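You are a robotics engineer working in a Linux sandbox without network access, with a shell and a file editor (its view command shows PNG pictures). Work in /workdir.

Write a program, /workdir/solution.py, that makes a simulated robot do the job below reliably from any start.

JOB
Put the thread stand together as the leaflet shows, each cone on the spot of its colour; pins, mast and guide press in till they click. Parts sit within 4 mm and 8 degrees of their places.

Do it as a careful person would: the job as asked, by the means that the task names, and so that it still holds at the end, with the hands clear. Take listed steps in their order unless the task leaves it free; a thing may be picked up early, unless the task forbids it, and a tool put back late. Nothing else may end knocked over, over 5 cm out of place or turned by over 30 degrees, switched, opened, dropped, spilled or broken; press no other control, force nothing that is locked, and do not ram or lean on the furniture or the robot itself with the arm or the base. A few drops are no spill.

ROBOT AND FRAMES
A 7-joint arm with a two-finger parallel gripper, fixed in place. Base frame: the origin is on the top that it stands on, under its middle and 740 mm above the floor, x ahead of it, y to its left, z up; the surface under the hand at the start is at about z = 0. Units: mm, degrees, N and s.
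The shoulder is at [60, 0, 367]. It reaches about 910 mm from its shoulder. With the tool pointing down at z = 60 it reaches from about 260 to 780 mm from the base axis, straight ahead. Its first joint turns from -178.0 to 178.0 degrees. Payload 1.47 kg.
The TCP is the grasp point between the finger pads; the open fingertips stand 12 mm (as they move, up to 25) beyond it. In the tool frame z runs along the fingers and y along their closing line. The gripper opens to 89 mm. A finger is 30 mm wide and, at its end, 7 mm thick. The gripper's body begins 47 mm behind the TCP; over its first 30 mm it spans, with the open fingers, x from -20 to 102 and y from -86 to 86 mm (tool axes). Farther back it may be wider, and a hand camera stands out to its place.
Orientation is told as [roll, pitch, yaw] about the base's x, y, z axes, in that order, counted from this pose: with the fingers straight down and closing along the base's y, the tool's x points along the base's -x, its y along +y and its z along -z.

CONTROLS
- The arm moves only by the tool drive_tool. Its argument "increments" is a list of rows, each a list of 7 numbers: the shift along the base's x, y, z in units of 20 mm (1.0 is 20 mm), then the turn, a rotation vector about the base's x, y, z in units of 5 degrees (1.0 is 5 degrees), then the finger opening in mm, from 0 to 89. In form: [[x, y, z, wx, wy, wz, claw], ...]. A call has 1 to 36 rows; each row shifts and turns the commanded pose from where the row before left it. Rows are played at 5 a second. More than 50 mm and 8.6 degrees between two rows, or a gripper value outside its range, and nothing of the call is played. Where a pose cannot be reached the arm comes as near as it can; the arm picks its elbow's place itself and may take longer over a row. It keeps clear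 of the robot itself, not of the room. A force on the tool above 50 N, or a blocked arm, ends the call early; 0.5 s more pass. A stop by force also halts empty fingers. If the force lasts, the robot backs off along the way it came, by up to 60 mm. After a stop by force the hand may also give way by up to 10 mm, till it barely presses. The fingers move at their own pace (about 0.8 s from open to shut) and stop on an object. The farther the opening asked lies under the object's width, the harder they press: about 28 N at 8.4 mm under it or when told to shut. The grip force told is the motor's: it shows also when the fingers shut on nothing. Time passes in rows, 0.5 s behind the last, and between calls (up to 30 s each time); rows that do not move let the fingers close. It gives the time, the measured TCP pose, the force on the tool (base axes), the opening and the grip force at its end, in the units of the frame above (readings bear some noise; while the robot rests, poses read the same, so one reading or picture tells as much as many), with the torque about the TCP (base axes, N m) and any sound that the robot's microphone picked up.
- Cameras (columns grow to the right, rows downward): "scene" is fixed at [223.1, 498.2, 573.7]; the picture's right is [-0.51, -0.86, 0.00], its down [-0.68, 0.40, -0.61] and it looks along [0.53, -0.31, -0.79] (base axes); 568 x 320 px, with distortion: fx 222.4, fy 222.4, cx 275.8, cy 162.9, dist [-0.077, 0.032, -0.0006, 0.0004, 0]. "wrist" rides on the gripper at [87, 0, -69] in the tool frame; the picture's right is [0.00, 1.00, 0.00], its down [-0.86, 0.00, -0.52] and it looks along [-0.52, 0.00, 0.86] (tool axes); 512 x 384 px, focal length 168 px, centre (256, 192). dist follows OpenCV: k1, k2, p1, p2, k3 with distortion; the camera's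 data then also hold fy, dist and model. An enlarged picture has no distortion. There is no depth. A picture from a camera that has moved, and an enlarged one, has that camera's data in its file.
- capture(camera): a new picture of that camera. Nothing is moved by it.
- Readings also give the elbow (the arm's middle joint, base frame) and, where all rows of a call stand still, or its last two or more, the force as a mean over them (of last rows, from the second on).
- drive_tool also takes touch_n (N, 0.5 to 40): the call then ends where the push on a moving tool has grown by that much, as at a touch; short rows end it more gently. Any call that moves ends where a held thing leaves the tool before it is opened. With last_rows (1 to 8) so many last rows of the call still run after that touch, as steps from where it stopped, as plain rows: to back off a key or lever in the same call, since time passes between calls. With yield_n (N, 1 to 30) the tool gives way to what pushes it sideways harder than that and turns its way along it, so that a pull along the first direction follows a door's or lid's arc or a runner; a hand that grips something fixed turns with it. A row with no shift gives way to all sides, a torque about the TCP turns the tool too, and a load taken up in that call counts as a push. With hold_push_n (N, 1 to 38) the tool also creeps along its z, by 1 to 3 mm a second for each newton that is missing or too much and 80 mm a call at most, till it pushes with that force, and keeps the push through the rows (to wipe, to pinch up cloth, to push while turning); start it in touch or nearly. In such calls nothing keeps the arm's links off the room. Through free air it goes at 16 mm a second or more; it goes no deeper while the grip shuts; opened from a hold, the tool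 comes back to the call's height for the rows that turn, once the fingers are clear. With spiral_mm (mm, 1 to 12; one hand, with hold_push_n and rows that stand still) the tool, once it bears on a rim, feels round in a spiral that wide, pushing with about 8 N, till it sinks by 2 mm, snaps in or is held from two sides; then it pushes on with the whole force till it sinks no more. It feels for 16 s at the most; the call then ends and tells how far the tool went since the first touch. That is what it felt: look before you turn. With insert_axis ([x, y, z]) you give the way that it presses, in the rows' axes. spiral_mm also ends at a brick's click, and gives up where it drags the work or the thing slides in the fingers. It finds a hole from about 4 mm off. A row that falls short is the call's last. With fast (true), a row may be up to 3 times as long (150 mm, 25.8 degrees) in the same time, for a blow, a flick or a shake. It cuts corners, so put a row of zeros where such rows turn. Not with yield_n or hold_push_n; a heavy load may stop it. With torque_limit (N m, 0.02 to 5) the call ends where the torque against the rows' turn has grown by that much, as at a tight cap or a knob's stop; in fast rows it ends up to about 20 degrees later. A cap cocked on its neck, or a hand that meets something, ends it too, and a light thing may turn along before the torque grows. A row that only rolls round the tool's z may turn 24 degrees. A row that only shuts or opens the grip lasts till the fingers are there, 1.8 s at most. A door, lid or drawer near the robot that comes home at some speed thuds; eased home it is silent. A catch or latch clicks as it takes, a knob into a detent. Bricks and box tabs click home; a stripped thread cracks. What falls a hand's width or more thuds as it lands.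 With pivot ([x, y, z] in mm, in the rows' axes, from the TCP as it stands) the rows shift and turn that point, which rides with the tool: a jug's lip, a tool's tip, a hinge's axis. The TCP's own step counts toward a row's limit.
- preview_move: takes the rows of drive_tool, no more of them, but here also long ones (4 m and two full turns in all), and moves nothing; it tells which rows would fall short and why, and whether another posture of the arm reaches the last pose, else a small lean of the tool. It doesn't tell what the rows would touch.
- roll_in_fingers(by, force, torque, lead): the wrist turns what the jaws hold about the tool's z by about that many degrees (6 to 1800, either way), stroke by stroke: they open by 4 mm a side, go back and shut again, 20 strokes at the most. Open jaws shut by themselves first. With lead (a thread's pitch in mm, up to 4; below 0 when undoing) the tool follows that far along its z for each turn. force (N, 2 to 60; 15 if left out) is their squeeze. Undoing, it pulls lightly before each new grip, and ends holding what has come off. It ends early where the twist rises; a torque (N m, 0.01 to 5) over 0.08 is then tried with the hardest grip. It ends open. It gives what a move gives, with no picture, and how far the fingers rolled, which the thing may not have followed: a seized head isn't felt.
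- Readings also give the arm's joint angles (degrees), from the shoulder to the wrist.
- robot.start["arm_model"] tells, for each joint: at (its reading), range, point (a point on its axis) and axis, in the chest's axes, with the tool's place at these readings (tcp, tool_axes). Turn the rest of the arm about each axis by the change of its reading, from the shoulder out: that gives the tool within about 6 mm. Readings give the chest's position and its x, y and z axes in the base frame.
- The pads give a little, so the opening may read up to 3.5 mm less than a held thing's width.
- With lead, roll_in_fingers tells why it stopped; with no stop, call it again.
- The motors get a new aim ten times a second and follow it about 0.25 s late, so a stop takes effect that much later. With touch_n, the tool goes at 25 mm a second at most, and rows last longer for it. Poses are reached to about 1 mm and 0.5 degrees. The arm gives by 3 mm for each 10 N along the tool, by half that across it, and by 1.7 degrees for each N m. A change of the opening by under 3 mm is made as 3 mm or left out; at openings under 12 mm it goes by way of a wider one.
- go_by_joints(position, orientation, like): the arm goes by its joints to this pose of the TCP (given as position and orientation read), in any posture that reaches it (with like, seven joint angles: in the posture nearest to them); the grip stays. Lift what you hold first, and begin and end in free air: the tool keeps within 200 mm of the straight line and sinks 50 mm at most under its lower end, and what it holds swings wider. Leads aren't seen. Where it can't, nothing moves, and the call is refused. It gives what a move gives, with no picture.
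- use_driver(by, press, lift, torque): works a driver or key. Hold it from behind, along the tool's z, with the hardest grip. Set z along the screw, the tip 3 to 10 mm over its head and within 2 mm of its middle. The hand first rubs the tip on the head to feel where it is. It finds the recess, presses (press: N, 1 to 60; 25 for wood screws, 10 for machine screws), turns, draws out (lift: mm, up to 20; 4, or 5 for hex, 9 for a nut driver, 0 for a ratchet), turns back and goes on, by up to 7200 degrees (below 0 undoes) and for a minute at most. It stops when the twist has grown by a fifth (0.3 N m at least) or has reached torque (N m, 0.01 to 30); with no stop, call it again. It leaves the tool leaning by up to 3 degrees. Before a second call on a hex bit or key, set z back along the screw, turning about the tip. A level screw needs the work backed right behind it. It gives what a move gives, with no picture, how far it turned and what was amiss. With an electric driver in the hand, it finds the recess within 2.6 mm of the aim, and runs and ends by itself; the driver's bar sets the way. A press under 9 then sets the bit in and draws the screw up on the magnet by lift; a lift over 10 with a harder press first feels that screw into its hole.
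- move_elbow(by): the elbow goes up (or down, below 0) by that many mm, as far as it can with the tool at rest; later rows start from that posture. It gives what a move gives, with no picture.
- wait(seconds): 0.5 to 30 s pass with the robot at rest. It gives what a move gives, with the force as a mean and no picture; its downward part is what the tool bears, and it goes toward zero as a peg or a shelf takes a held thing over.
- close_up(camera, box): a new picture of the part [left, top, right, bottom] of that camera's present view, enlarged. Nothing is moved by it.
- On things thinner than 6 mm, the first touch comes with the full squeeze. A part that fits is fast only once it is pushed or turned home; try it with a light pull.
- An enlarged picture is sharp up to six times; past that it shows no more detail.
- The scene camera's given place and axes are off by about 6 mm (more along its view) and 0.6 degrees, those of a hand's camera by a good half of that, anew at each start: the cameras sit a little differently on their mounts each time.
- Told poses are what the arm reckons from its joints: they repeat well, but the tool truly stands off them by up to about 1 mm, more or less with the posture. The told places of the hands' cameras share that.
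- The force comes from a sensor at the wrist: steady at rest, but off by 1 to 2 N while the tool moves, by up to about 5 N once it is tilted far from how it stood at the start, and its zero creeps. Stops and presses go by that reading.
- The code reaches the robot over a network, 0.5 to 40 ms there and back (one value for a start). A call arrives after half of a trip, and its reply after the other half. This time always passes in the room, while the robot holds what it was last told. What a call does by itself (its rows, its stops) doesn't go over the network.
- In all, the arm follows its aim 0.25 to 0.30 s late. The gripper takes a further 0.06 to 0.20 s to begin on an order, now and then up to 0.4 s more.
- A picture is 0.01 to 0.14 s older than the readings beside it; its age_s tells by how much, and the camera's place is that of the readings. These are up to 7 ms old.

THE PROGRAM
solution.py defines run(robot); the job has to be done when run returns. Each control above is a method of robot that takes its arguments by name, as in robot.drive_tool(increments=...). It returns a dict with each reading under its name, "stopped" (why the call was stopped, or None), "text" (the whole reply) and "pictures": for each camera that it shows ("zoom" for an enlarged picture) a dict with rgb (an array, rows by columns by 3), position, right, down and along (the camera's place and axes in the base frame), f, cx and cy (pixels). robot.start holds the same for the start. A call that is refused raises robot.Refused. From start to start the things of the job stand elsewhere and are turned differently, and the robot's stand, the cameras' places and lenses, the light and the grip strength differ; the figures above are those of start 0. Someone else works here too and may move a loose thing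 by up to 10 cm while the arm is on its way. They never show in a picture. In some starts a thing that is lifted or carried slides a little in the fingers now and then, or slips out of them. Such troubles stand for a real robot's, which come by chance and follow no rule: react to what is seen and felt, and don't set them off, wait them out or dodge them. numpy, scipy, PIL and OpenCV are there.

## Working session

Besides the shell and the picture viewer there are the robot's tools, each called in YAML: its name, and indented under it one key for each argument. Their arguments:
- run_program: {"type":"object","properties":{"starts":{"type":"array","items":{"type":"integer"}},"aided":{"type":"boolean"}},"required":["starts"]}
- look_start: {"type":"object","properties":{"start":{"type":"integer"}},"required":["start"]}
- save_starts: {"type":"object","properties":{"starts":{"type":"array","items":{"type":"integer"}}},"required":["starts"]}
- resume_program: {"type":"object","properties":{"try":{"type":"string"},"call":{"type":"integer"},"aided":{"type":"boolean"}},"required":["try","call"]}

Start 0 reads:
clock: 0.0
position: [456.7, 76.8, 297.3]
orientation: [0.0, -0.1, 0.1]
ft_force: [0.0, 0.0, 0.0]
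torque: [0.0, 0.0, 0.0]
width: 88.8
grasp_force: 0.1
joint angles: [88.7, -34.4, -68.9, 131.3, -35.1, 67.0, -140.9]
elbow: [106.0, -151.1, 619.1]
chest position: [-0.0, -0.1, 366.9]
chest axes: [[1.0, 0.0, 0.0], [0.0, 1.0, 0.0], [0.0, 0.0, 1.0]]
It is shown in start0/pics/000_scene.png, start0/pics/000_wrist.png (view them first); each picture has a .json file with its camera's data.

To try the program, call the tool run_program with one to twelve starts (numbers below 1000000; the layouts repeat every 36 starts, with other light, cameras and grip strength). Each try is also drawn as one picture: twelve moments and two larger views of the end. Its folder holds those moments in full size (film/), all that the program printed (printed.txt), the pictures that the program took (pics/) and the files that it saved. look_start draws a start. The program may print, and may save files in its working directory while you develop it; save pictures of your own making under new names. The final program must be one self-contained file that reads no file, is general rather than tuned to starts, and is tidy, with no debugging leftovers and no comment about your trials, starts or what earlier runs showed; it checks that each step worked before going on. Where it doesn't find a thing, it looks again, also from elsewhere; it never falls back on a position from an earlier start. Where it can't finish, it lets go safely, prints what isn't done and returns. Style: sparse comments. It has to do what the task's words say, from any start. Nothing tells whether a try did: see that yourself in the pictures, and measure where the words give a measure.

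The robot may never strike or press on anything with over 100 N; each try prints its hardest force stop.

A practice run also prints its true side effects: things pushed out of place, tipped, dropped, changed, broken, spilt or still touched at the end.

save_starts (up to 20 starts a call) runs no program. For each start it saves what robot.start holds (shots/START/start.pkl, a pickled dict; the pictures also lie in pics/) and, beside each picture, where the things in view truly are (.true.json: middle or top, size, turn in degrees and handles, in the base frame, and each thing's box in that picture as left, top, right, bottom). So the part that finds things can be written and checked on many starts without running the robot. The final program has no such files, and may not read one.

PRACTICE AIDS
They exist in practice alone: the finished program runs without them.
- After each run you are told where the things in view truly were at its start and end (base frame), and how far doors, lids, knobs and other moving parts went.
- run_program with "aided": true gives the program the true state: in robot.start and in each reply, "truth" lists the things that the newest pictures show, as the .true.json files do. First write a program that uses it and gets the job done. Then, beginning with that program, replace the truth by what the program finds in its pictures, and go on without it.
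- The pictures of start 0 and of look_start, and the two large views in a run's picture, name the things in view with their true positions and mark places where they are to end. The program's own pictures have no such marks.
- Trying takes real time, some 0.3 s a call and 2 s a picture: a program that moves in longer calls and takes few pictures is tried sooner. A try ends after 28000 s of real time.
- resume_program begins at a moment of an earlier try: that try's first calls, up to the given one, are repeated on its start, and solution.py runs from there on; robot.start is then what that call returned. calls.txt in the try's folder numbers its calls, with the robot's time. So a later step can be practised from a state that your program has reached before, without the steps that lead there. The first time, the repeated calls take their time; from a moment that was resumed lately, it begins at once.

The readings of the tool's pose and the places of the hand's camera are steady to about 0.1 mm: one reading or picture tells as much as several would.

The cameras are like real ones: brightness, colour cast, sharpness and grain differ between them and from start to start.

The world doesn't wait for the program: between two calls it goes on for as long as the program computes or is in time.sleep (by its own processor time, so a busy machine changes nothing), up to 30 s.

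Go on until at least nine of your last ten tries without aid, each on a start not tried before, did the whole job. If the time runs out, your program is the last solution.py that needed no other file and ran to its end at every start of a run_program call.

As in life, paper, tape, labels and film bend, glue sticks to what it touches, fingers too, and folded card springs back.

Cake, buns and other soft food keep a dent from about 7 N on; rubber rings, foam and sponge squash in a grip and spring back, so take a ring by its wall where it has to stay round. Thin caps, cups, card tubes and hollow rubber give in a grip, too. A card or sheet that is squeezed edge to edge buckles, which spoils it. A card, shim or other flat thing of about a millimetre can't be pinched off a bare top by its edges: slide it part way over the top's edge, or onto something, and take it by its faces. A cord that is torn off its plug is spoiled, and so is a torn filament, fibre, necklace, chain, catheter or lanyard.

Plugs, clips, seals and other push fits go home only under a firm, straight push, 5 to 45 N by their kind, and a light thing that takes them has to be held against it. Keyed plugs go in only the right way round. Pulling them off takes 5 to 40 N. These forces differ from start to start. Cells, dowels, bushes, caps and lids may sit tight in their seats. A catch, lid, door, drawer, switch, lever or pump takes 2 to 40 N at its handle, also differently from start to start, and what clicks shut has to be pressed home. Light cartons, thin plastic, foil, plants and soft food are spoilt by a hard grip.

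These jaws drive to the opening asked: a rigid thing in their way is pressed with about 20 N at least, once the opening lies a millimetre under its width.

```bash
cd /workdir; ls -laR . | head -50; cat start0/pics/*.json; nproc; free -g; python3 -c "import cv2, scipy, numpy; print(cv2.__version__, scipy.__version__, numpy.__version__)"
```

```text
.:
total 16
drwxr-xr-x  4 agent agent 4096 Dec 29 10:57 .
drwxr-xr-x 22 root  root  4096 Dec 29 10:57 ..
drwxr-xr-x  2 agent agent 4096 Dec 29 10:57 pics
drwxr-xr-x  3 agent agent 4096 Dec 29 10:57 start0

./pics:
total 8
drwxr-xr-x 2 agent agent 4096 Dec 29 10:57 .
drwxr-xr-x 4 agent agent 4096 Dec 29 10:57 ..

./start0:
total 12
drwxr-xr-x 3 agent agent 4096 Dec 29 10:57 .
drwxr-xr-x 4 agent agent 4096 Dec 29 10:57 ..
drwxr-xr-x 2 agent agent 4096 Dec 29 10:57 pics

./start0/pics:
total 580
drwxr-xr-x 2 agent agent   4096 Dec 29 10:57 .
drwxr-xr-x 3 agent agent   4096 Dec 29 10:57 ..
-rw-r--r-- 1 agent agent    269 Jan  1  1970 000_scene.json
-rw-r--r-- 1 agent agent 277762 Jan  1  1970 000_scene.png
-rw-r--r-- 1 agent agent    193 Jan  1  1970 000_wrist.json
-rw-r--r-- 1 agent agent 296128 Jan  1  1970 000_wrist.png
{"position": [223.1, 498.2, 573.7], "right": [-0.5069, -0.862, 0.0], "down": [-0.683, 0.4017, -0.61], "along": [0.5258, -0.3092, -0.7924], "f": 222.4, "cx": 275.8, "cy": 162.9, "fy": 222.4, "dist": [-0.077, 0.032, -0.0006, 0.0004, 0], "model": "radial", "age_s": 0.079}{"position": [369.6, 76.3, 367.1], "right": [-0.0006, 1.0, -0.0008], "down": [0.8557, 0.0009, 0.5175], "along": [0.5175, -0.0003, -0.8557], "f": 167.6, "cx": 256.0, "cy": 192.0, "age_s": 0.025}2
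               total        used        free      shared  buff/cache   available
Mem:               3           0           3           0           0           3
Swap:              0           0           0
4.12.0 1.16.1 2.3.5
```

View /workdir/start0/pics/000_scene.png

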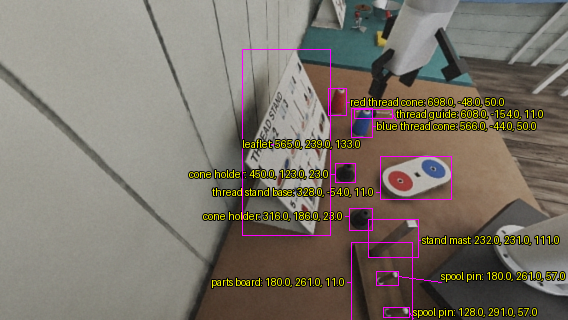

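View /workdir/start0/pics/000_wrist.png

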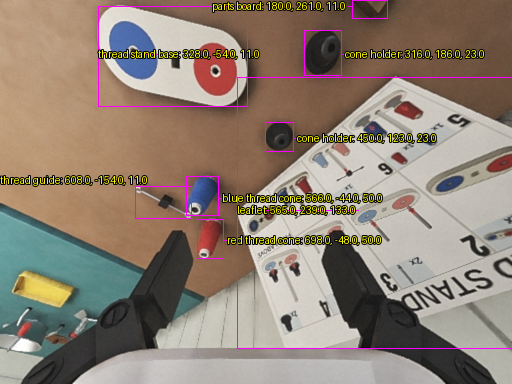

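save_starts:
  starts: [0,1,2,3,4,5,6,7,8,9,10,11,12,13,14,15,16,17,18,19]

```text
shots/0: start.pkl, pics/000_scene.true.json, pics/000_wrist.true.json
shots/1: start.pkl, pics/000_scene.true.json, pics/000_wrist.true.json
shots/2: start.pkl, pics/000_scene.true.json, pics/000_wrist.true.json
shots/3: start.pkl, pics/000_scene.true.json, pics/000_wrist.true.json
shots/4: start.pkl, pics/000_scene.true.json, pics/000_wrist.true.json
shots/5: start.pkl, pics/000_scene.true.json, pics/000_wrist.true.json
shots/6: start.pkl, pics/000_scene.true.json, pics/000_wrist.true.json
shots/7: start.pkl, pics/000_scene.true.json, pics/000_wrist.true.json
shots/8: start.pkl, pics/000_scene.true.json, pics/000_wrist.true.json
shots/9: start.pkl, pics/000_scene.true.json, pics/000_wrist.true.json
shots/10: start.pkl, pics/000_scene.true.json, pics/000_wrist.true.json
shots/11: start.pkl, pics/000_scene.true.json, pics/000_wrist.true.json
shots/12: start.pkl, pics/000_scene.true.json, pics/000_wrist.true.json
shots/13: start.pkl, pics/000_scene.true.json, pics/000_wrist.true.json
shots/14: start.pkl, pics/000_scene.true.json, pics/000_wrist.true.json
shots/15: start.pkl, pics/000_scene.true.json, pics/000_wrist.true.json
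shots/16: start.pkl, pics/000_scene.true.json, pics/000_wrist.true.json
shots/17: start.pkl, pics/000_scene.true.json, pics/000_wrist.true.json
shots/18: start.pkl, pics/000_scene.true.json, pics/000_wrist.true.json
shots/19: start.pkl, pics/000_scene.true.json, pics/000_wrist.true.json
```

look_start:
  start: 1

```text
clock: 0.0
position: [418.4, -198.9, 315.7]
orientation: [0.0, -0.1, 0.0]
ft_force: [0.0, 0.0, 0.0]
torque: [0.0, 0.0, 0.0]
width: 88.9
grasp_force: 0.0
joint angles: [-39.4, -10.8, 9.8, 130.3, 2.1, 60.3, 149.2]
elbow: [63.0, 8.9, 664.9]
chest position: [0.1, 0.1, 367.0]
chest axes: [[1.0, 0.0, 0.0], [0.0, 1.0, 0.0], [0.0, 0.0, 1.0]]
pictures: runs/002_start1/pics/000_scene.png, runs/002_start1/pics/000_wrist.png
```

```bash
cd /workdir; cat shots/0/pics/000_scene.true.json; echo; cat shots/0/pics/000_wrist.true.json; echo; ls shots/0 shots/0/pics; python3 -c "
import pickle
d=pickle.load(open('shots/0/start.pkl','rb'))
for k,v in d.items():
    if k!='pictures': print(k,':',v)
for k,v in d['pictures'].items(): print(k,{a:(b if a!='rgb' else b.shape) for a,b in v.items()})
"
```

```text
{"time_s": 0.0, "things": [{"name": "thread stand base", "centre": [328.0, -54.0, 11.0], "size": [232.0, 104.0, 21.0], "yaw": -101.0, "tilt": 0, "foot_top_z": [0.0, 21.0], "box": [380, 156, 451, 199]}, {"name": "cone holder", "centre": [450.0, 123.0, 23.0], "size": [58.0, 58.0, 45.0], "yaw": -101.0, "tilt": 0, "foot_top_z": [0.0, 45.0], "box": [335, 163, 355, 182]}, {"name": "red thread cone", "centre": [698.0, -48.0, 50.0], "size": [55.0, 55.0, 100.0], "yaw": -16.0, "tilt": 0, "foot_top_z": [0.0, 100.0], "box": [328, 88, 346, 115]}, {"name": "cone holder", "centre": [316.0, 186.0, 23.0], "size": [58.0, 58.0, 45.0], "yaw": 98.0, "tilt": 0, "foot_top_z": [0.0, 45.0], "box":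 [349, 208, 372, 230]}, {"name": "blue thread cone", "centre": [566.0, -44.0, 50.0], "size": [55.0, 55.0, 100.0], "yaw": -152.0, "tilt": 0, "foot_top_z": [0.0, 100.0], "box": [351, 108, 372, 137]}, {"name": "spool pin", "centre": [128.0, 291.0, 57.0], "size": [15.0, 15.0, 95.0], "yaw": -30.0, "tilt": 0, "foot_top_z": [9.0, 104.0], "box": [383, 307, 409, 317]}, {"name": "spool pin", "centre": [180.0, 261.0, 57.0], "size": [15.0, 15.0, 95.0], "yaw": -30.0, "tilt": 0, "foot_top_z": [9.0, 104.0], "box": [376, 271, 398, 285]}, {"name": "stand mast", "centre": [232.0, 231.0, 111.0], "size": [17.0, 21.0, 203.0], "yaw": -30.0, "tilt": 0, "foot_top_z": [9.0, 212.0], "box": [368, 219, 418, 257]}, {"name": "thread guide", "centre": [608.0, -154.0, 11.0], "size": [148.0, 26.0, 22.0], "yaw": -127.0, "tilt": 0, "foot_top_z": [0.0, 22.0], "box": [354, 109, 392, 118]}, {"name": "leaflet", "centre": [565.0, 239.0, 133.0], "size": [420.0, 193.0, 265.0], "yaw": -45.0, "tilt": 0, "foot_top_z": [0.0, 265.0], "box": [242, 49, 330, 235]}, {"name": "parts board", "centre": [180.0, 261.0, 11.0], "size": [170.0, 80.0, 22.0], "yaw": -30.0, "tilt": 0, "foot_top_z": [0.0, 22.0], "box": [351, 242, 412, 327]}]}
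{"time_s": 0.0, "things": [{"name": "thread stand base", "centre": [328.0, -54.0, 11.0], "size": [232.0, 104.0, 21.0], "yaw": -101.0, "tilt": 0, "foot_top_z": [0.0, 21.0], "box": [98, 6, 247, 106]}, {"name": "cone holder", "centre": [450.0, 123.0, 23.0], "size": [58.0, 58.0, 45.0], "yaw": -101.0, "tilt": 0, "foot_top_z": [0.0, 45.0], "box": [265, 122, 293, 151]}, {"name": "red thread cone", "centre": [698.0, -48.0, 50.0], "size": [55.0, 55.0, 100.0], "yaw": -16.0, "tilt": 0, "foot_top_z": [0.0, 100.0], "box": [197, 219, 223, 258]}, {"name": "cone holder", "centre": [316.0, 186.0, 23.0], "size": [58.0, 58.0, 45.0], "yaw": 98.0, "tilt": 0, "foot_top_z": [0.0, 45.0], "box": [304, 30, 341, 75]}, {"name": "blue thread cone", "centre": [566.0, -44.0, 50.0], "size": [55.0, 55.0, 100.0], "yaw": -152.0, "tilt": 0, "foot_top_z": [0.0, 100.0], "box": [186, 176, 218, 215]}, {"name": "spool pin", "centre": [128.0, 291.0, 57.0], "size": [15.0, 15.0, 95.0], "yaw": -30.0, "tilt": 0, "foot_top_z": [9.0, 104.0]}, {"name": "spool pin", "centre": [180.0, 261.0, 57.0], "size": [15.0, 15.0, 95.0], "yaw": -30.0, "tilt": 0, "foot_top_z": [9.0, 104.0]}, {"name": "stand mast", "centre": [232.0, 231.0, 111.0], "size": [17.0, 21.0, 203.0], "yaw": -30.0, "tilt": 0, "foot_top_z": [9.0, 212.0]}, {"name": "thread guide", "centre": [608.0, -154.0, 11.0], "size": [148.0, 26.0, 22.0], "yaw": -127.0, "tilt": 0, "foot_top_z": [0.0, 22.0], "box": [135, 186, 191, 218]}, {"name": "leaflet", "centre": [565.0, 239.0, 133.0], "size": [420.0, 193.0, 265.0], "yaw": -45.0, "tilt": 0, "foot_top_z": [0.0, 265.0], "box": [237, 77, 512, 348]}, {"name": "parts board", "centre": [180.0, 261.0, 11.0], "size": [170.0, 80.0, 22.0], "yaw": -30.0, "tilt": 0, "foot_top_z": [0.0, 22.0], "box": [352, 0, 387, 18]}]}
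shots/0:
pics
start.pkl

shots/0/pics:
000_scene.json
000_scene.png
000_scene.true.json
000_wrist.json
000_wrist.png
000_wrist.true.json
stopped : None
text : clock: 0.0
position: [456.7, 76.8, 297.3]
orientation: [0.0, -0.1, 0.1]
ft_force: [0.0, 0.0, 0.0]
torque: [0.0, 0.0, 0.0]
width: 88.8
grasp_force: 0.1
joint angles: [88.7, -34.4, -68.9, 131.3, -35.1, 67.0, -140.9]
elbow: [106.0, -151.1, 619.1]
chest position: [-0.0, -0.1, 366.9]
chest axes: [[1.0, 0.0, 0.0], [0.0, 1.0, 0.0], [0.0, 0.0, 1.0]]
clock : 0.0
position : [456.7, 76.8, 297.3]
orientation : [0.0, -0.1, 0.1]
ft_force : [0.0, 0.0, 0.0]
torque : [0.0, 0.0, 0.0]
width : 88.8
grasp_force : 0.1
joint angles : [88.7, -34.4, -68.9, 131.3, -35.1, 67.0, -140.9]
elbow : [106.0, -151.1, 619.1]
chest position : [-0.0, -0.1, 366.9]
chest axes : [[1.0, 0.0, 0.0], [0.0, 1.0, 0.0], [0.0, 0.0, 1.0]]
arm_model : {'at': [88.74, -34.45, -68.89, 131.27, -35.05, 66.97, -140.94], 'range': [[-175.0, 175.0], [-116.0, 118.0], [-175.0, 175.0], [-3.0, 181.0], [-175.0, 175.0], [-95.0, 178.0], [-175.0, 175.0]], 'point': [[60.0, 0.0, 0.0], [60.0, 0.0, 0.0], [56.4, -165.7, 241.7], [105.7, -151.2, 252.4], [397.6, 28.9, 176.9], [397.6, 28.9, 176.9], [456.6, 76.8, 80.0]], 'axis': [[0.0, 0.0, 1.0], [-0.9998, 0.022, 0.0], [-0.0124, -0.5655, 0.8247], [-0.3431, 0.7771, 0.5277], [0.7142, 0.5807, -0.3908], [-0.6313, 0.7756, -0.0011], [0.001, -0.0007, -1.0]], 'slides': [False, False, False, False, False, False, False], 'tcp': [456.7, 76.7, -69.8], 'tool_axes': [[-1.0, -0.0015, -0.001], [-0.0015, 1.0, -0.0007], [0.001, -0.0007, -1.0]]}
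scene {'position': array([223.1, 498.2, 573.7]), 'right': array([-0.5069, -0.862 ,  0.    ]), 'down': array([-0.683 ,  0.4017, -0.61  ]), 'along': array([ 0.5258, -0.3092, -0.7924]), 'f': 222.4, 'cx': 275.8, 'cy': 162.9, 'fy': 222.4, 'dist': array([-0.077 ,  0.032 , -0.0006,  0.0004,  0.    ]), 'model': 'radial', 'age_s': 0.079, 'rgb': (320, 568, 3)}
wrist {'position': array([369.6,  76.3, 367.1]), 'right': array([-6.e-04,  1.e+00, -8.e-04]), 'down': array([0.8557, 0.0009, 0.5175]), 'along': array([ 5.175e-01, -3.000e-04, -8.557e-01]), 'f': 167.6, 'cx': 256.0, 'cy': 192.0, 'age_s': 0.025, 'rgb': (384, 512, 3)}
```

View /workdir/runs/002_start1/pics/000_scene.png

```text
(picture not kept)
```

View /workdir/runs/002_start1/pics/000_wrist.png

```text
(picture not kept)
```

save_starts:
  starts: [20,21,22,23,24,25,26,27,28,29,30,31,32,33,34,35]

```text
shots/20: start.pkl, pics/000_scene.true.json, pics/000_wrist.true.json
shots/21: start.pkl, pics/000_scene.true.json, pics/000_wrist.true.json
shots/22: start.pkl, pics/000_scene.true.json, pics/000_wrist.true.json
shots/23: start.pkl, pics/000_scene.true.json, pics/000_wrist.true.json
shots/24: start.pkl, pics/000_scene.true.json, pics/000_wrist.true.json
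shots/25: start.pkl, pics/000_scene.true.json, pics/000_wrist.true.json
shots/26: start.pkl, pics/000_scene.true.json, pics/000_wrist.true.json
shots/27: start.pkl, pics/000_scene.true.json, pics/000_wrist.true.json
shots/28: start.pkl, pics/000_scene.true.json, pics/000_wrist.true.json
shots/29: start.pkl, pics/000_scene.true.json, pics/000_wrist.true.json
shots/30: start.pkl, pics/000_scene.true.json, pics/000_wrist.true.json
shots/31: start.pkl, pics/000_scene.true.json, pics/000_wrist.true.json
shots/32: start.pkl, pics/000_scene.true.json, pics/000_wrist.true.json
shots/33: start.pkl, pics/000_scene.true.json, pics/000_wrist.true.json
shots/34: start.pkl, pics/000_scene.true.json, pics/000_wrist.true.json
shots/35: start.pkl, pics/000_scene.true.json, pics/000_wrist.true.json
```

```bash
cd /workdir; mkdir -p dev; cat > dev/layouts.py <<'E'
import json,pickle,numpy as np,cv2
tiles=[]
for s in range(36):
    th={}
    L=[]
    for c in ('scene','wrist'):
        for t in json.load(open(f'shots/{s}/pics/000_{c}.true.json'))['things']:
            k=(t['name'],tuple(t['centre']))
            if k not in th: th[k]=t
    d=pickle.load(open(f'shots/{s}/start.pkl','rb'))
    print('==',s,d['position'],d['orientation'],d['joint angles'],d['pictures']['scene']['position'],d['pictures']['scene']['rgb'].shape,d['pictures']['scene']['f'],d['pictures']['wrist']['f'],d['chest position'])
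    im=np.full((400,330,3),255,np.uint8)
    P=lambda x,y:(int((x+100)*0.3),int(200-y*0.3))
    cv2.circle(im,P(0,0),20,(0,0,0),1); cv2.circle(im,P(0,0),int(260*.3),(200,200,200),1);cv2.circle(im,P(0,0),int(780*.3),(200,200,200),1)
    for t in th.values():
        print('   ',t['name'],t['centre'],t['size'],t['yaw'],t['tilt'],t['foot_top_z'])
        a=np.radians(t['yaw']);u=np.array([np.cos(a),np.sin(a)]);v=np.array([-u[1],u[0]]);c=np.array(t['centre'][:2])
        col={'red thread cone':(0,0,255),'blue thread cone':(255,0,0),'cone holder':(0,0,0),'leaflet':(0,160,160),'thread guide':(0,160,0)}.get(t['name'],(128,0,128))
        pts=[P(*(c+u*i*t['size'][0]/2+v*j*t['size'][1]/2)) for i,j in((1,1),(1,-1),(-1,-1),(-1,1))]
        if 'cone' in t['name']: cv2.circle(im,P(*c),int(28*.3),col,-1)
        else: cv2.polylines(im,[np.array(pts)],True,col,1)
    cv2.circle(im,P(*d['pictures']['scene']['position'][:2]),4,(0,128,255),-1)
    cv2.putText(im,str(s),(5,20),0,.7,(0,0,0),2)
    cv2.rectangle(im,(0,0),(329,399),(0,0,0),1)
    tiles.append(im)
for k in range(2):
    cv2.imwrite(f'dev/lay{k}.png',np.vstack([np.hstack(tiles[k*18+i*6:k*18+i*6+6]) for i in range(3)]))
E
python3 dev/layouts.py > dev/layouts.txt; grep == dev/layouts.txt; grep -v == dev/layouts.txt | sed 's/\[[^]]*\]//' | awk -F'[][]' '{print $1,$2,$4}' | sort | uniq -c
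```

```text
== 0 [456.7, 76.8, 297.3] [0.0, -0.1, 0.1] [88.7, -34.4, -68.9, 131.3, -35.1, 67.0, -140.9] [223.1 498.2 573.7] (320, 568, 3) 222.4 167.6 [-0.0, -0.1, 366.9]
== 1 [418.4, -198.9, 315.7] [0.0, -0.1, 0.0] [-39.4, -10.8, 9.8, 130.3, 2.1, 60.3, 149.2] [223.2 497.5 574.2] (320, 568, 3) 195.5 167.6 [0.1, 0.1, 367.0]
== 2 [208.1, -304.3, 336.3] [0.0, 0.0, 0.1] [-69.0, -26.2, 4.3, 140.4, 2.1, 65.7, 114.0] [ 398.9 -497.8  733. ] (320, 568, 3) 208.1 167.6 [-0.1, 0.0, 366.9]
== 3 [452.9, 96.1, 286.1] [0.0, 0.0, 0.0] [90.3, -31.0, -69.6, 132.5, -32.6, 63.4, -140.3] [ 400.7 -496.1  574. ] (320, 568, 3) 212.2 167.6 [0.1, 0.0, 367.1]
== 4 [384.9, 327.1, 247.9] [0.0, -0.1, -0.1] [38.5, 4.0, 6.8, 126.0, -0.7, 49.9, -134.2] [ 402.5 -496.2  734.6] (320, 568, 3) 212.6 167.6 [-0.0, -0.1, 367.1]
== 5 [391.5, 15.6, 351.3] [-0.1, -0.1, -0.1] [68.5, -49.3, -49.8, 136.8, -35.9, 82.0, -143.3] [223.1 498.7 733.4] (320, 568, 3) 241.5 167.6 [-0.1, 0.1, 367.1]
== 6 [436.2, -154.9, 346.2] [0.0, 0.0, 0.0] [-52.9, -14.5, 28.0, 127.1, 7.4, 66.0, 151.4] [ 220.9 -495.3  574.9] (320, 568, 3) 206.8 167.6 [0.0, 0.1, 366.8]
== 7 [257.3, 410.3, 245.1] [0.0, 0.0, -0.1] [58.0, 3.3, 6.3, 127.5, -0.5, 49.2, -115.3] [ 402.  -646.5  734.1] (320, 568, 3) 218.3 167.6 [-0.0, -0.2, 367.0]
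== 8 [451.8, -101.8, 323.5] [0.0, 0.0, 0.1] [-103.3, -53.8, 68.1, 126.2, 48.8, 83.9, 125.4] [220.2 496.9 733.4] (320, 568, 3) 252.9 167.6 [-0.0, -0.1, 366.9]
== 9 [418.1, 198.5, 314.1] [0.0, 0.0, 0.0] [57.9, -12.0, -27.4, 130.4, -6.3, 60.4, -145.9] [  49.4 -495.8  734.3] (320, 568, 3) 205.5 167.6 [-0.0, -0.0, 367.0]
== 10 [340.0, -183.3, 266.9] [0.1, 0.0, 0.0] [-52.9, -23.2, 19.1, 148.9, 9.2, 53.6, 139.2] [  50.6 -645.1  575.2] (320, 568, 3) 239.3 167.6 [0.0, -0.0, 367.1]
== 11 [156.4, -414.8, 265.6] [-0.1, 0.0, 0.1] [-78.1, -3.9, 1.1, 132.1, 0.1, 51.8, 102.9] [402.2 496.6 734.1] (320, 568, 3) 239.1 167.6 [0.1, 0.1, 366.9]
== 12 [475.6, 243.0, 303.7] [0.0, 0.0, 0.0] [12.6, 3.7, 18.1, 116.7, -1.3, 59.7, -148.7] [  50.9 -645.   735.4] (320, 568, 3) 248.6 167.6 [0.0, -0.0, 367.0]
== 13 [340.0, -247.2, 300.9] [-0.1, 0.0, 0.1] [-48.7, -16.9, 6.9, 138.7, 2.3, 58.1, 136.6] [222.7 496.9 574.1] (320, 568, 3) 238.6 167.6 [0.1, 0.0, 367.1]
== 14 [309.8, 196.2, 252.7] [0.2, -0.1, 0.0] [46.9, -24.7, -8.7, 153.6, -4.6, 50.8, -138.2] [  48.3 -645.9  734.5] (320, 568, 3) 183.7 167.6 [-0.1, -0.0, 367.1]
== 15 [460.3, -258.9, 312.3] [0.0, -0.1, -0.1] [-78.6, 3.1, 46.4, 116.9, -2.5, 60.8, 149.1] [219.3 496.  574. ] (320, 568, 3) 205.4 167.6 [0.0, -0.1, 367.2]
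== 16 [451.5, 285.0, 340.0] [0.0, 0.0, 0.0] [28.9, 2.4, 7.3, 112.1, -0.3, 65.6, -143.7] [  51.3 -645.1  575.3] (320, 568, 3) 250.0 167.6 [0.1, -0.0, 367.1]
== 17 [299.8, -323.0, 348.0] [0.1, 0.0, 0.0] [-59.4, -13.7, 5.5, 127.7, 1.5, 65.9, 125.4] [ 397.8 -497.1  573.7] (320, 568, 3) 183.7 167.6 [-0.1, -0.1, 367.1]
== 18 [527.0, 32.0, 295.3] [-0.1, 0.0, 0.0] [-77.4, 32.2, 92.1, 118.4, -35.3, 67.3, -149.6] [ 403.3 -645.9  575.7] (320, 568, 3) 263.9 167.6 [0.2, 0.1, 366.9]
== 19 [408.5, 152.4, 310.3] [0.0, 0.0, 0.0] [72.3, -23.0, -44.6, 135.8, -18.1, 62.2, -141.3] [221.9 648.7 732.9] (320, 568, 3) 204.2 167.6 [-0.2, -0.1, 366.8]
== 20 [366.7, 160.3, 326.1] [0.0, 0.0, 0.0] [58.0, -27.1, -27.1, 140.1, -13.2, 65.1, -140.8] [ 404.  -646.9  575.4] (320, 568, 3) 183.7 167.6 [-0.0, 0.0, 367.1]
== 21 [450.1, 109.1, 316.0] [0.1, -0.1, 0.0] [92.5, -34.9, -66.5, 129.2, -33.9, 69.9, -136.6] [ 222.8 -496.5  574.5] (320, 568, 3) 208.6 167.6 [-0.0, -0.0, 367.1]
== 22 [458.6, -62.1, 310.1] [0.0, 0.0, 0.1] [-96.8, -52.9, 69.5, 128.0, 49.1, 81.3, 131.4] [ 222.4 -647.8  733.4] (320, 568, 3) 252.2 167.6 [0.2, 0.0, 366.9]
== 23 [465.4, 261.4, 293.4] [0.0, 0.0, 0.0] [13.3, 4.7, 20.0, 117.5, -1.9, 58.1, -145.7] [ 218.1 -497.   733.7] (320, 568, 3) 202.8 167.6 [0.0, -0.2, 367.0]
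== 24 [192.3, -375.7, 320.5] [0.0, -0.1, -0.1] [-76.6, -13.1, 5.6, 131.9, 1.6, 61.2, 108.2] [ 399.2 -497.1  573.2] (320, 568, 3) 265.6 167.6 [0.0, 0.1, 366.9]
== 25 [457.2, -74.9, 308.9] [0.1, -0.1, -0.2] [-99.2, -53.9, 69.6, 128.0, 50.0, 82.0, 129.2] [ 221.5 -496.2  734.1] (320, 568, 3) 265.6 167.6 [0.1, 0.1, 367.1]
== 26 [370.3, 165.9, 332.2] [0.0, 0.0, 0.0] [58.1, -26.0, -26.6, 138.4, -12.4, 65.7, -140.9] [ 220.7 -645.3  574.8] (320, 568, 3) 249.3 167.6 [-0.1, 0.0, 367.0]
== 27 [453.1, -94.9, 268.3] [0.0, 0.0, 0.1] [-103.1, -54.8, 75.0, 131.5, 54.0, 77.1, 124.7] [ 223.8 -498.   574.2] (320, 568, 3) 241.4 167.6 [-0.1, 0.0, 366.9]
== 28 [417.4, 200.0, 328.1] [0.0, 0.0, -0.1] [58.8, -12.8, -27.7, 128.8, -6.7, 62.8, -145.2] [ 53.  499.6 733.3] (320, 568, 3) 205.5 167.6 [0.0, -0.1, 367.0]
== 29 [340.1, -246.2, 329.3] [0.0, 0.0, 0.0] [-49.5, -18.8, 7.5, 135.4, 2.7, 63.2, 136.3] [218.  495.6 575. ] (320, 568, 3) 189.3 167.6 [-0.1, 0.0, 367.2]
== 30 [512.6, 12.7, 305.2] [0.0, 0.0, -0.2] [-84.3, 36.3, 98.6, 120.3, -38.4, 70.8, -148.9] [ 398.8 -646.1  574.1] (320, 568, 3) 255.1 167.6 [0.1, 0.3, 366.9]
== 31 [457.7, 274.6, 278.2] [0.0, 0.0, 0.0] [13.0, 6.0, 22.2, 118.6, -2.8, 55.9, -143.4] [ 52.7 499.3 733.2] (320, 568, 3) 265.3 167.6 [0.0, -0.0, 367.0]
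== 32 [529.3, -62.3, 259.1] [0.1, -0.2, -0.1] [95.5, -44.8, -89.7, 119.2, -48.7, 69.7, -152.7] [ 54.  498.8 731.3] (320, 568, 3) 240.5 167.6 [-0.1, 0.1, 366.9]
== 33 [416.1, 148.3, 331.1] [0.0, 0.0, 0.0] [73.5, -23.7, -45.5, 132.2, -18.3, 66.0, -141.8] [ 403.4 -497.8  734. ] (320, 568, 3) 219.7 167.6 [-0.1, 0.0, 366.9]
== 34 [450.2, 106.5, 348.6] [0.0, 0.0, -0.1] [94.6, -39.3, -64.2, 124.9, -35.7, 77.5, -134.5] [  52.6 -646.2  734.6] (320, 568, 3) 229.2 167.6 [0.1, -0.2, 367.1]
== 35 [381.4, 169.9, 297.9] [0.0, 0.0, -0.1] [58.4, -21.2, -28.5, 140.5, -11.6, 58.9, -142.3] [ 402.7 -495.5  735.8] (320, 568, 3) 276.5 167.6 [-0.0, 0.1, 367.0]
     36     blue thread cone   55.0, 55.0, 100.0 0.0, 100.0
     71     cone holder   58.0, 58.0, 45.0 0.0, 45.0
     26     leaflet   420.0, 193.0, 265.0 0.0, 265.0
     23     parts board   170.0, 80.0, 22.0 0.0, 22.0
     36     red thread cone   55.0, 55.0, 100.0 0.0, 100.0
     72     spool pin   15.0, 15.0, 95.0 9.0, 104.0
     36     stand mast   17.0, 21.0, 203.0 9.0, 212.0
     36     thread guide   148.0, 26.0, 22.0 0.0, 22.0
     36     thread stand base   232.0, 104.0, 21.0 0.0, 21.0
```

View /workdir/dev/lay0.png

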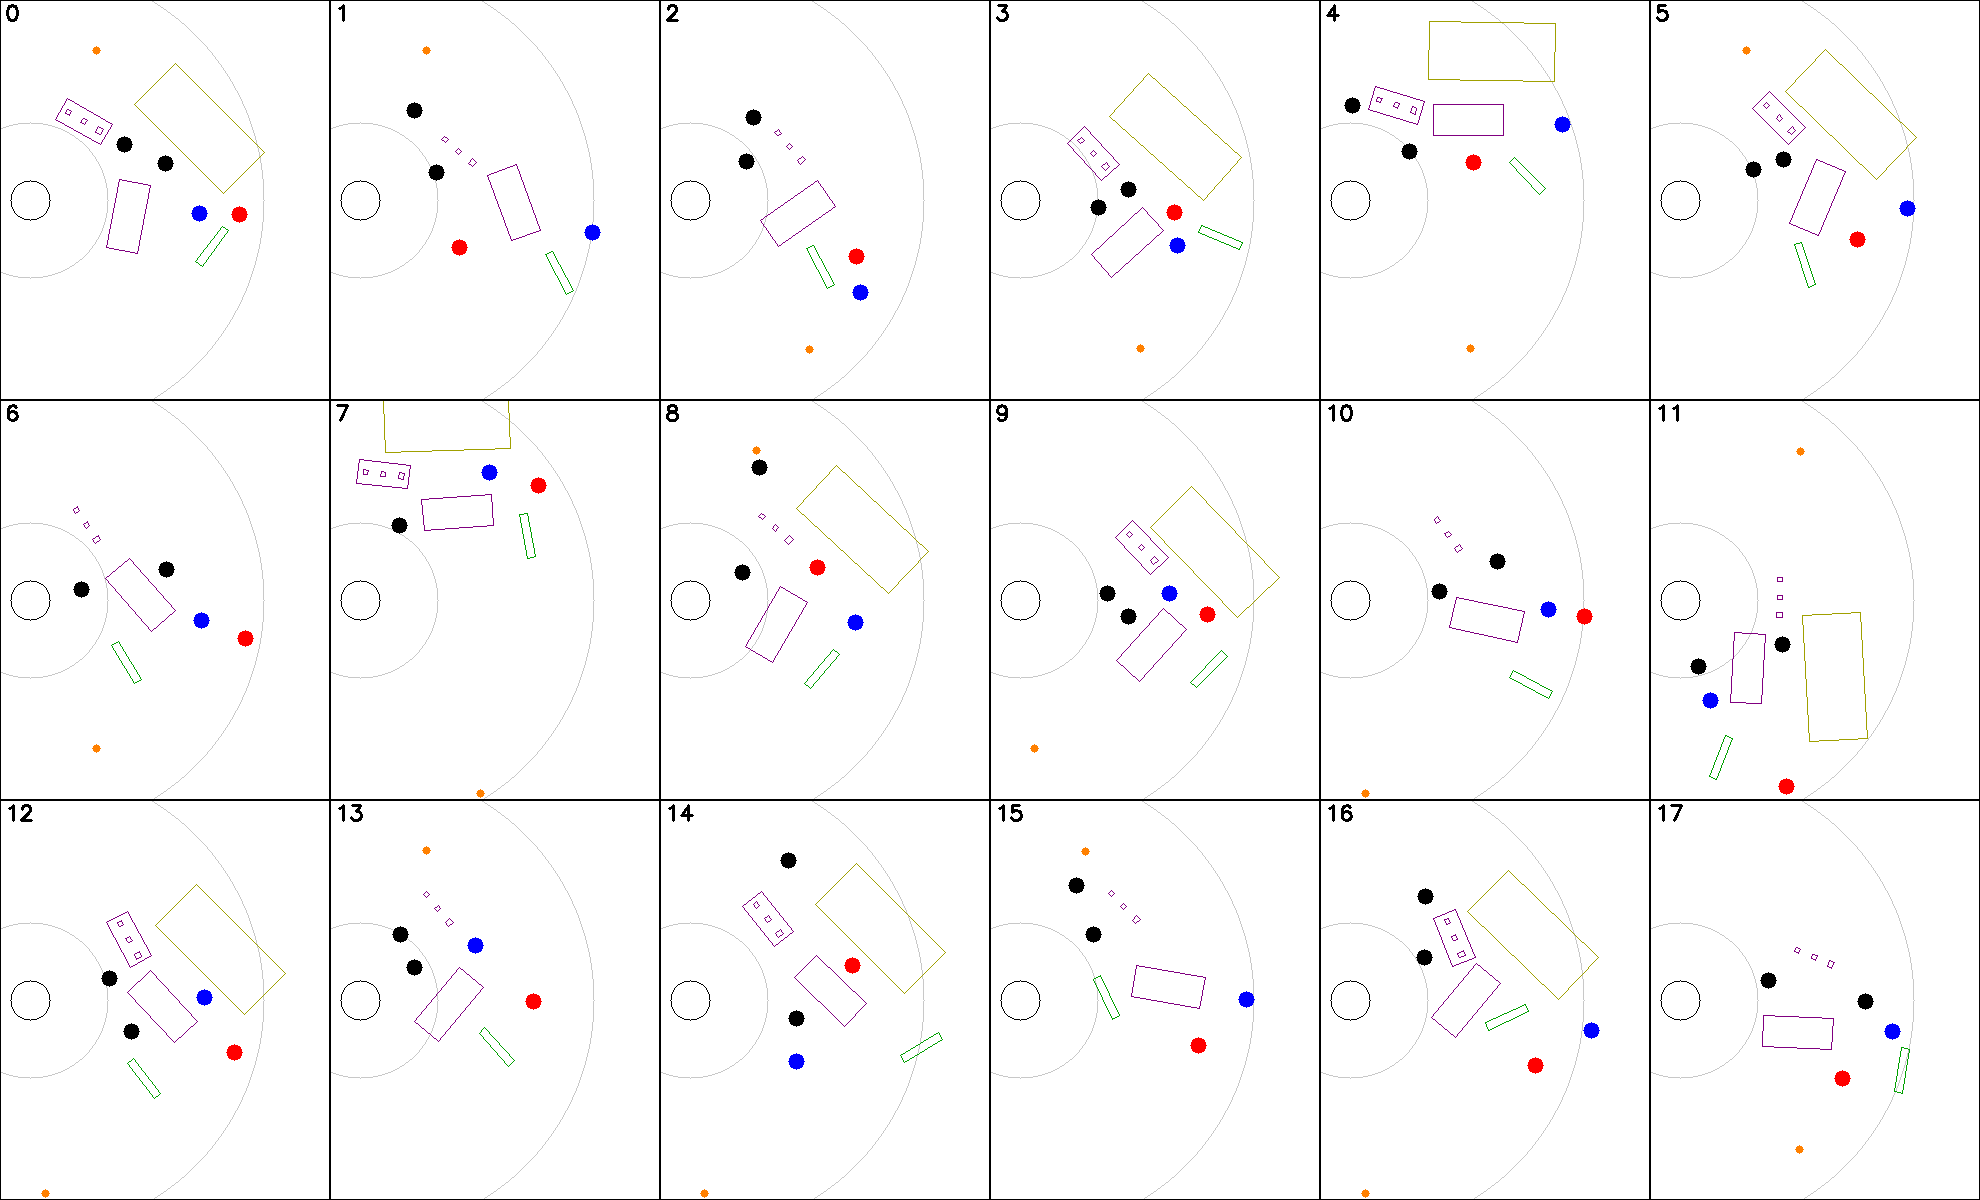

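View /workdir/dev/lay1.png

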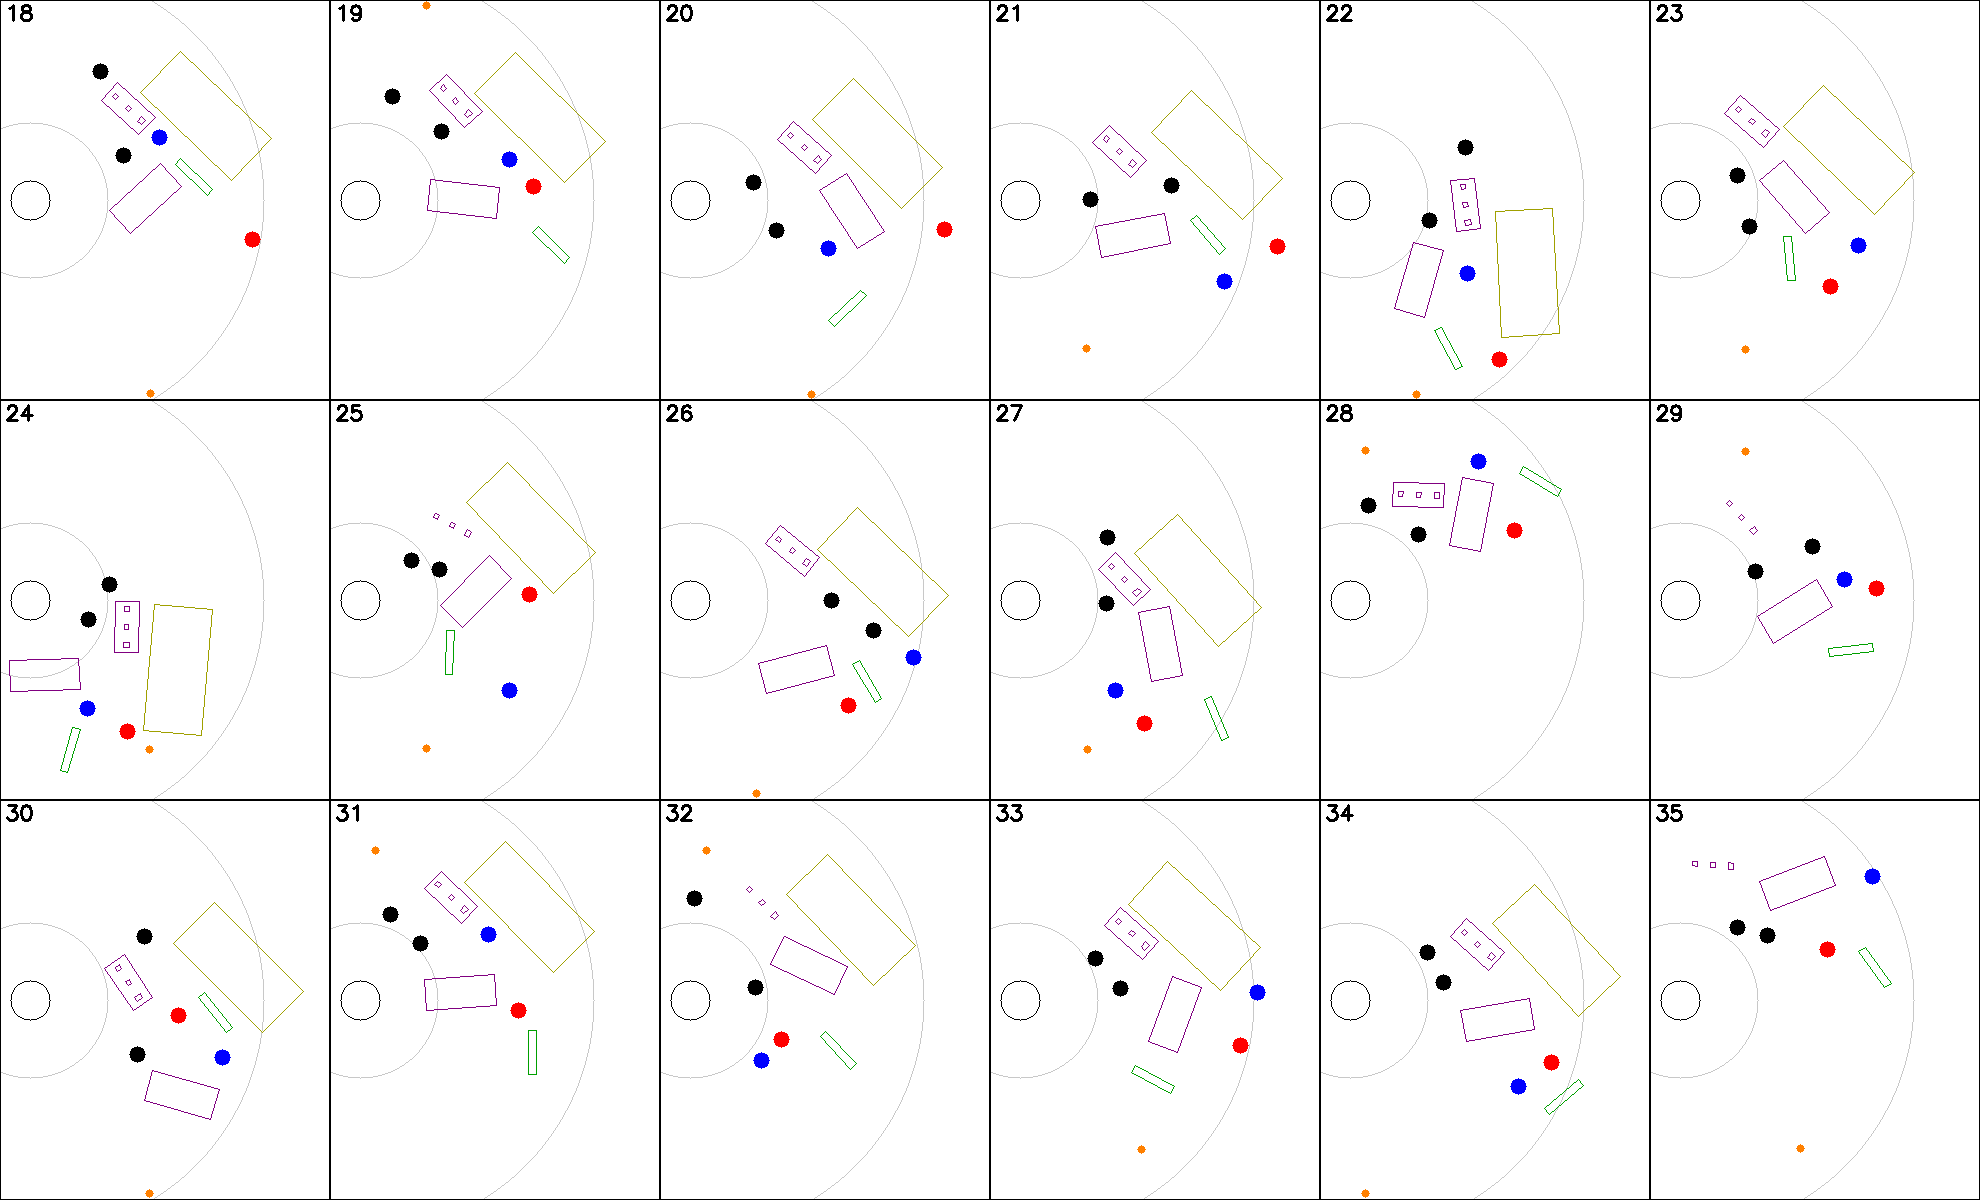

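```bash
cd /workdir; cat > dev/mont.py <<'E'
import pickle,numpy as np,cv2
for c in ('scene','wrist'):
  T=[]
  for s in range(36):
    d=pickle.load(open(f'shots/{s}/start.pkl','rb'))
    im=d['pictures'][c]['rgb'][:,:,::-1].copy()
    cv2.putText(im,str(s),(5,20),0,.7,(0,255,255),2)
    T.append(im)
  for k in range(3):
    cv2.imwrite(f'dev/m_{c}{k}.png',np.vstack([np.hstack(T[k*12+i*3:k*12+i*3+3]) for i in range(4)]))
E
python3 dev/mont.py
```

```text
(no output)
```

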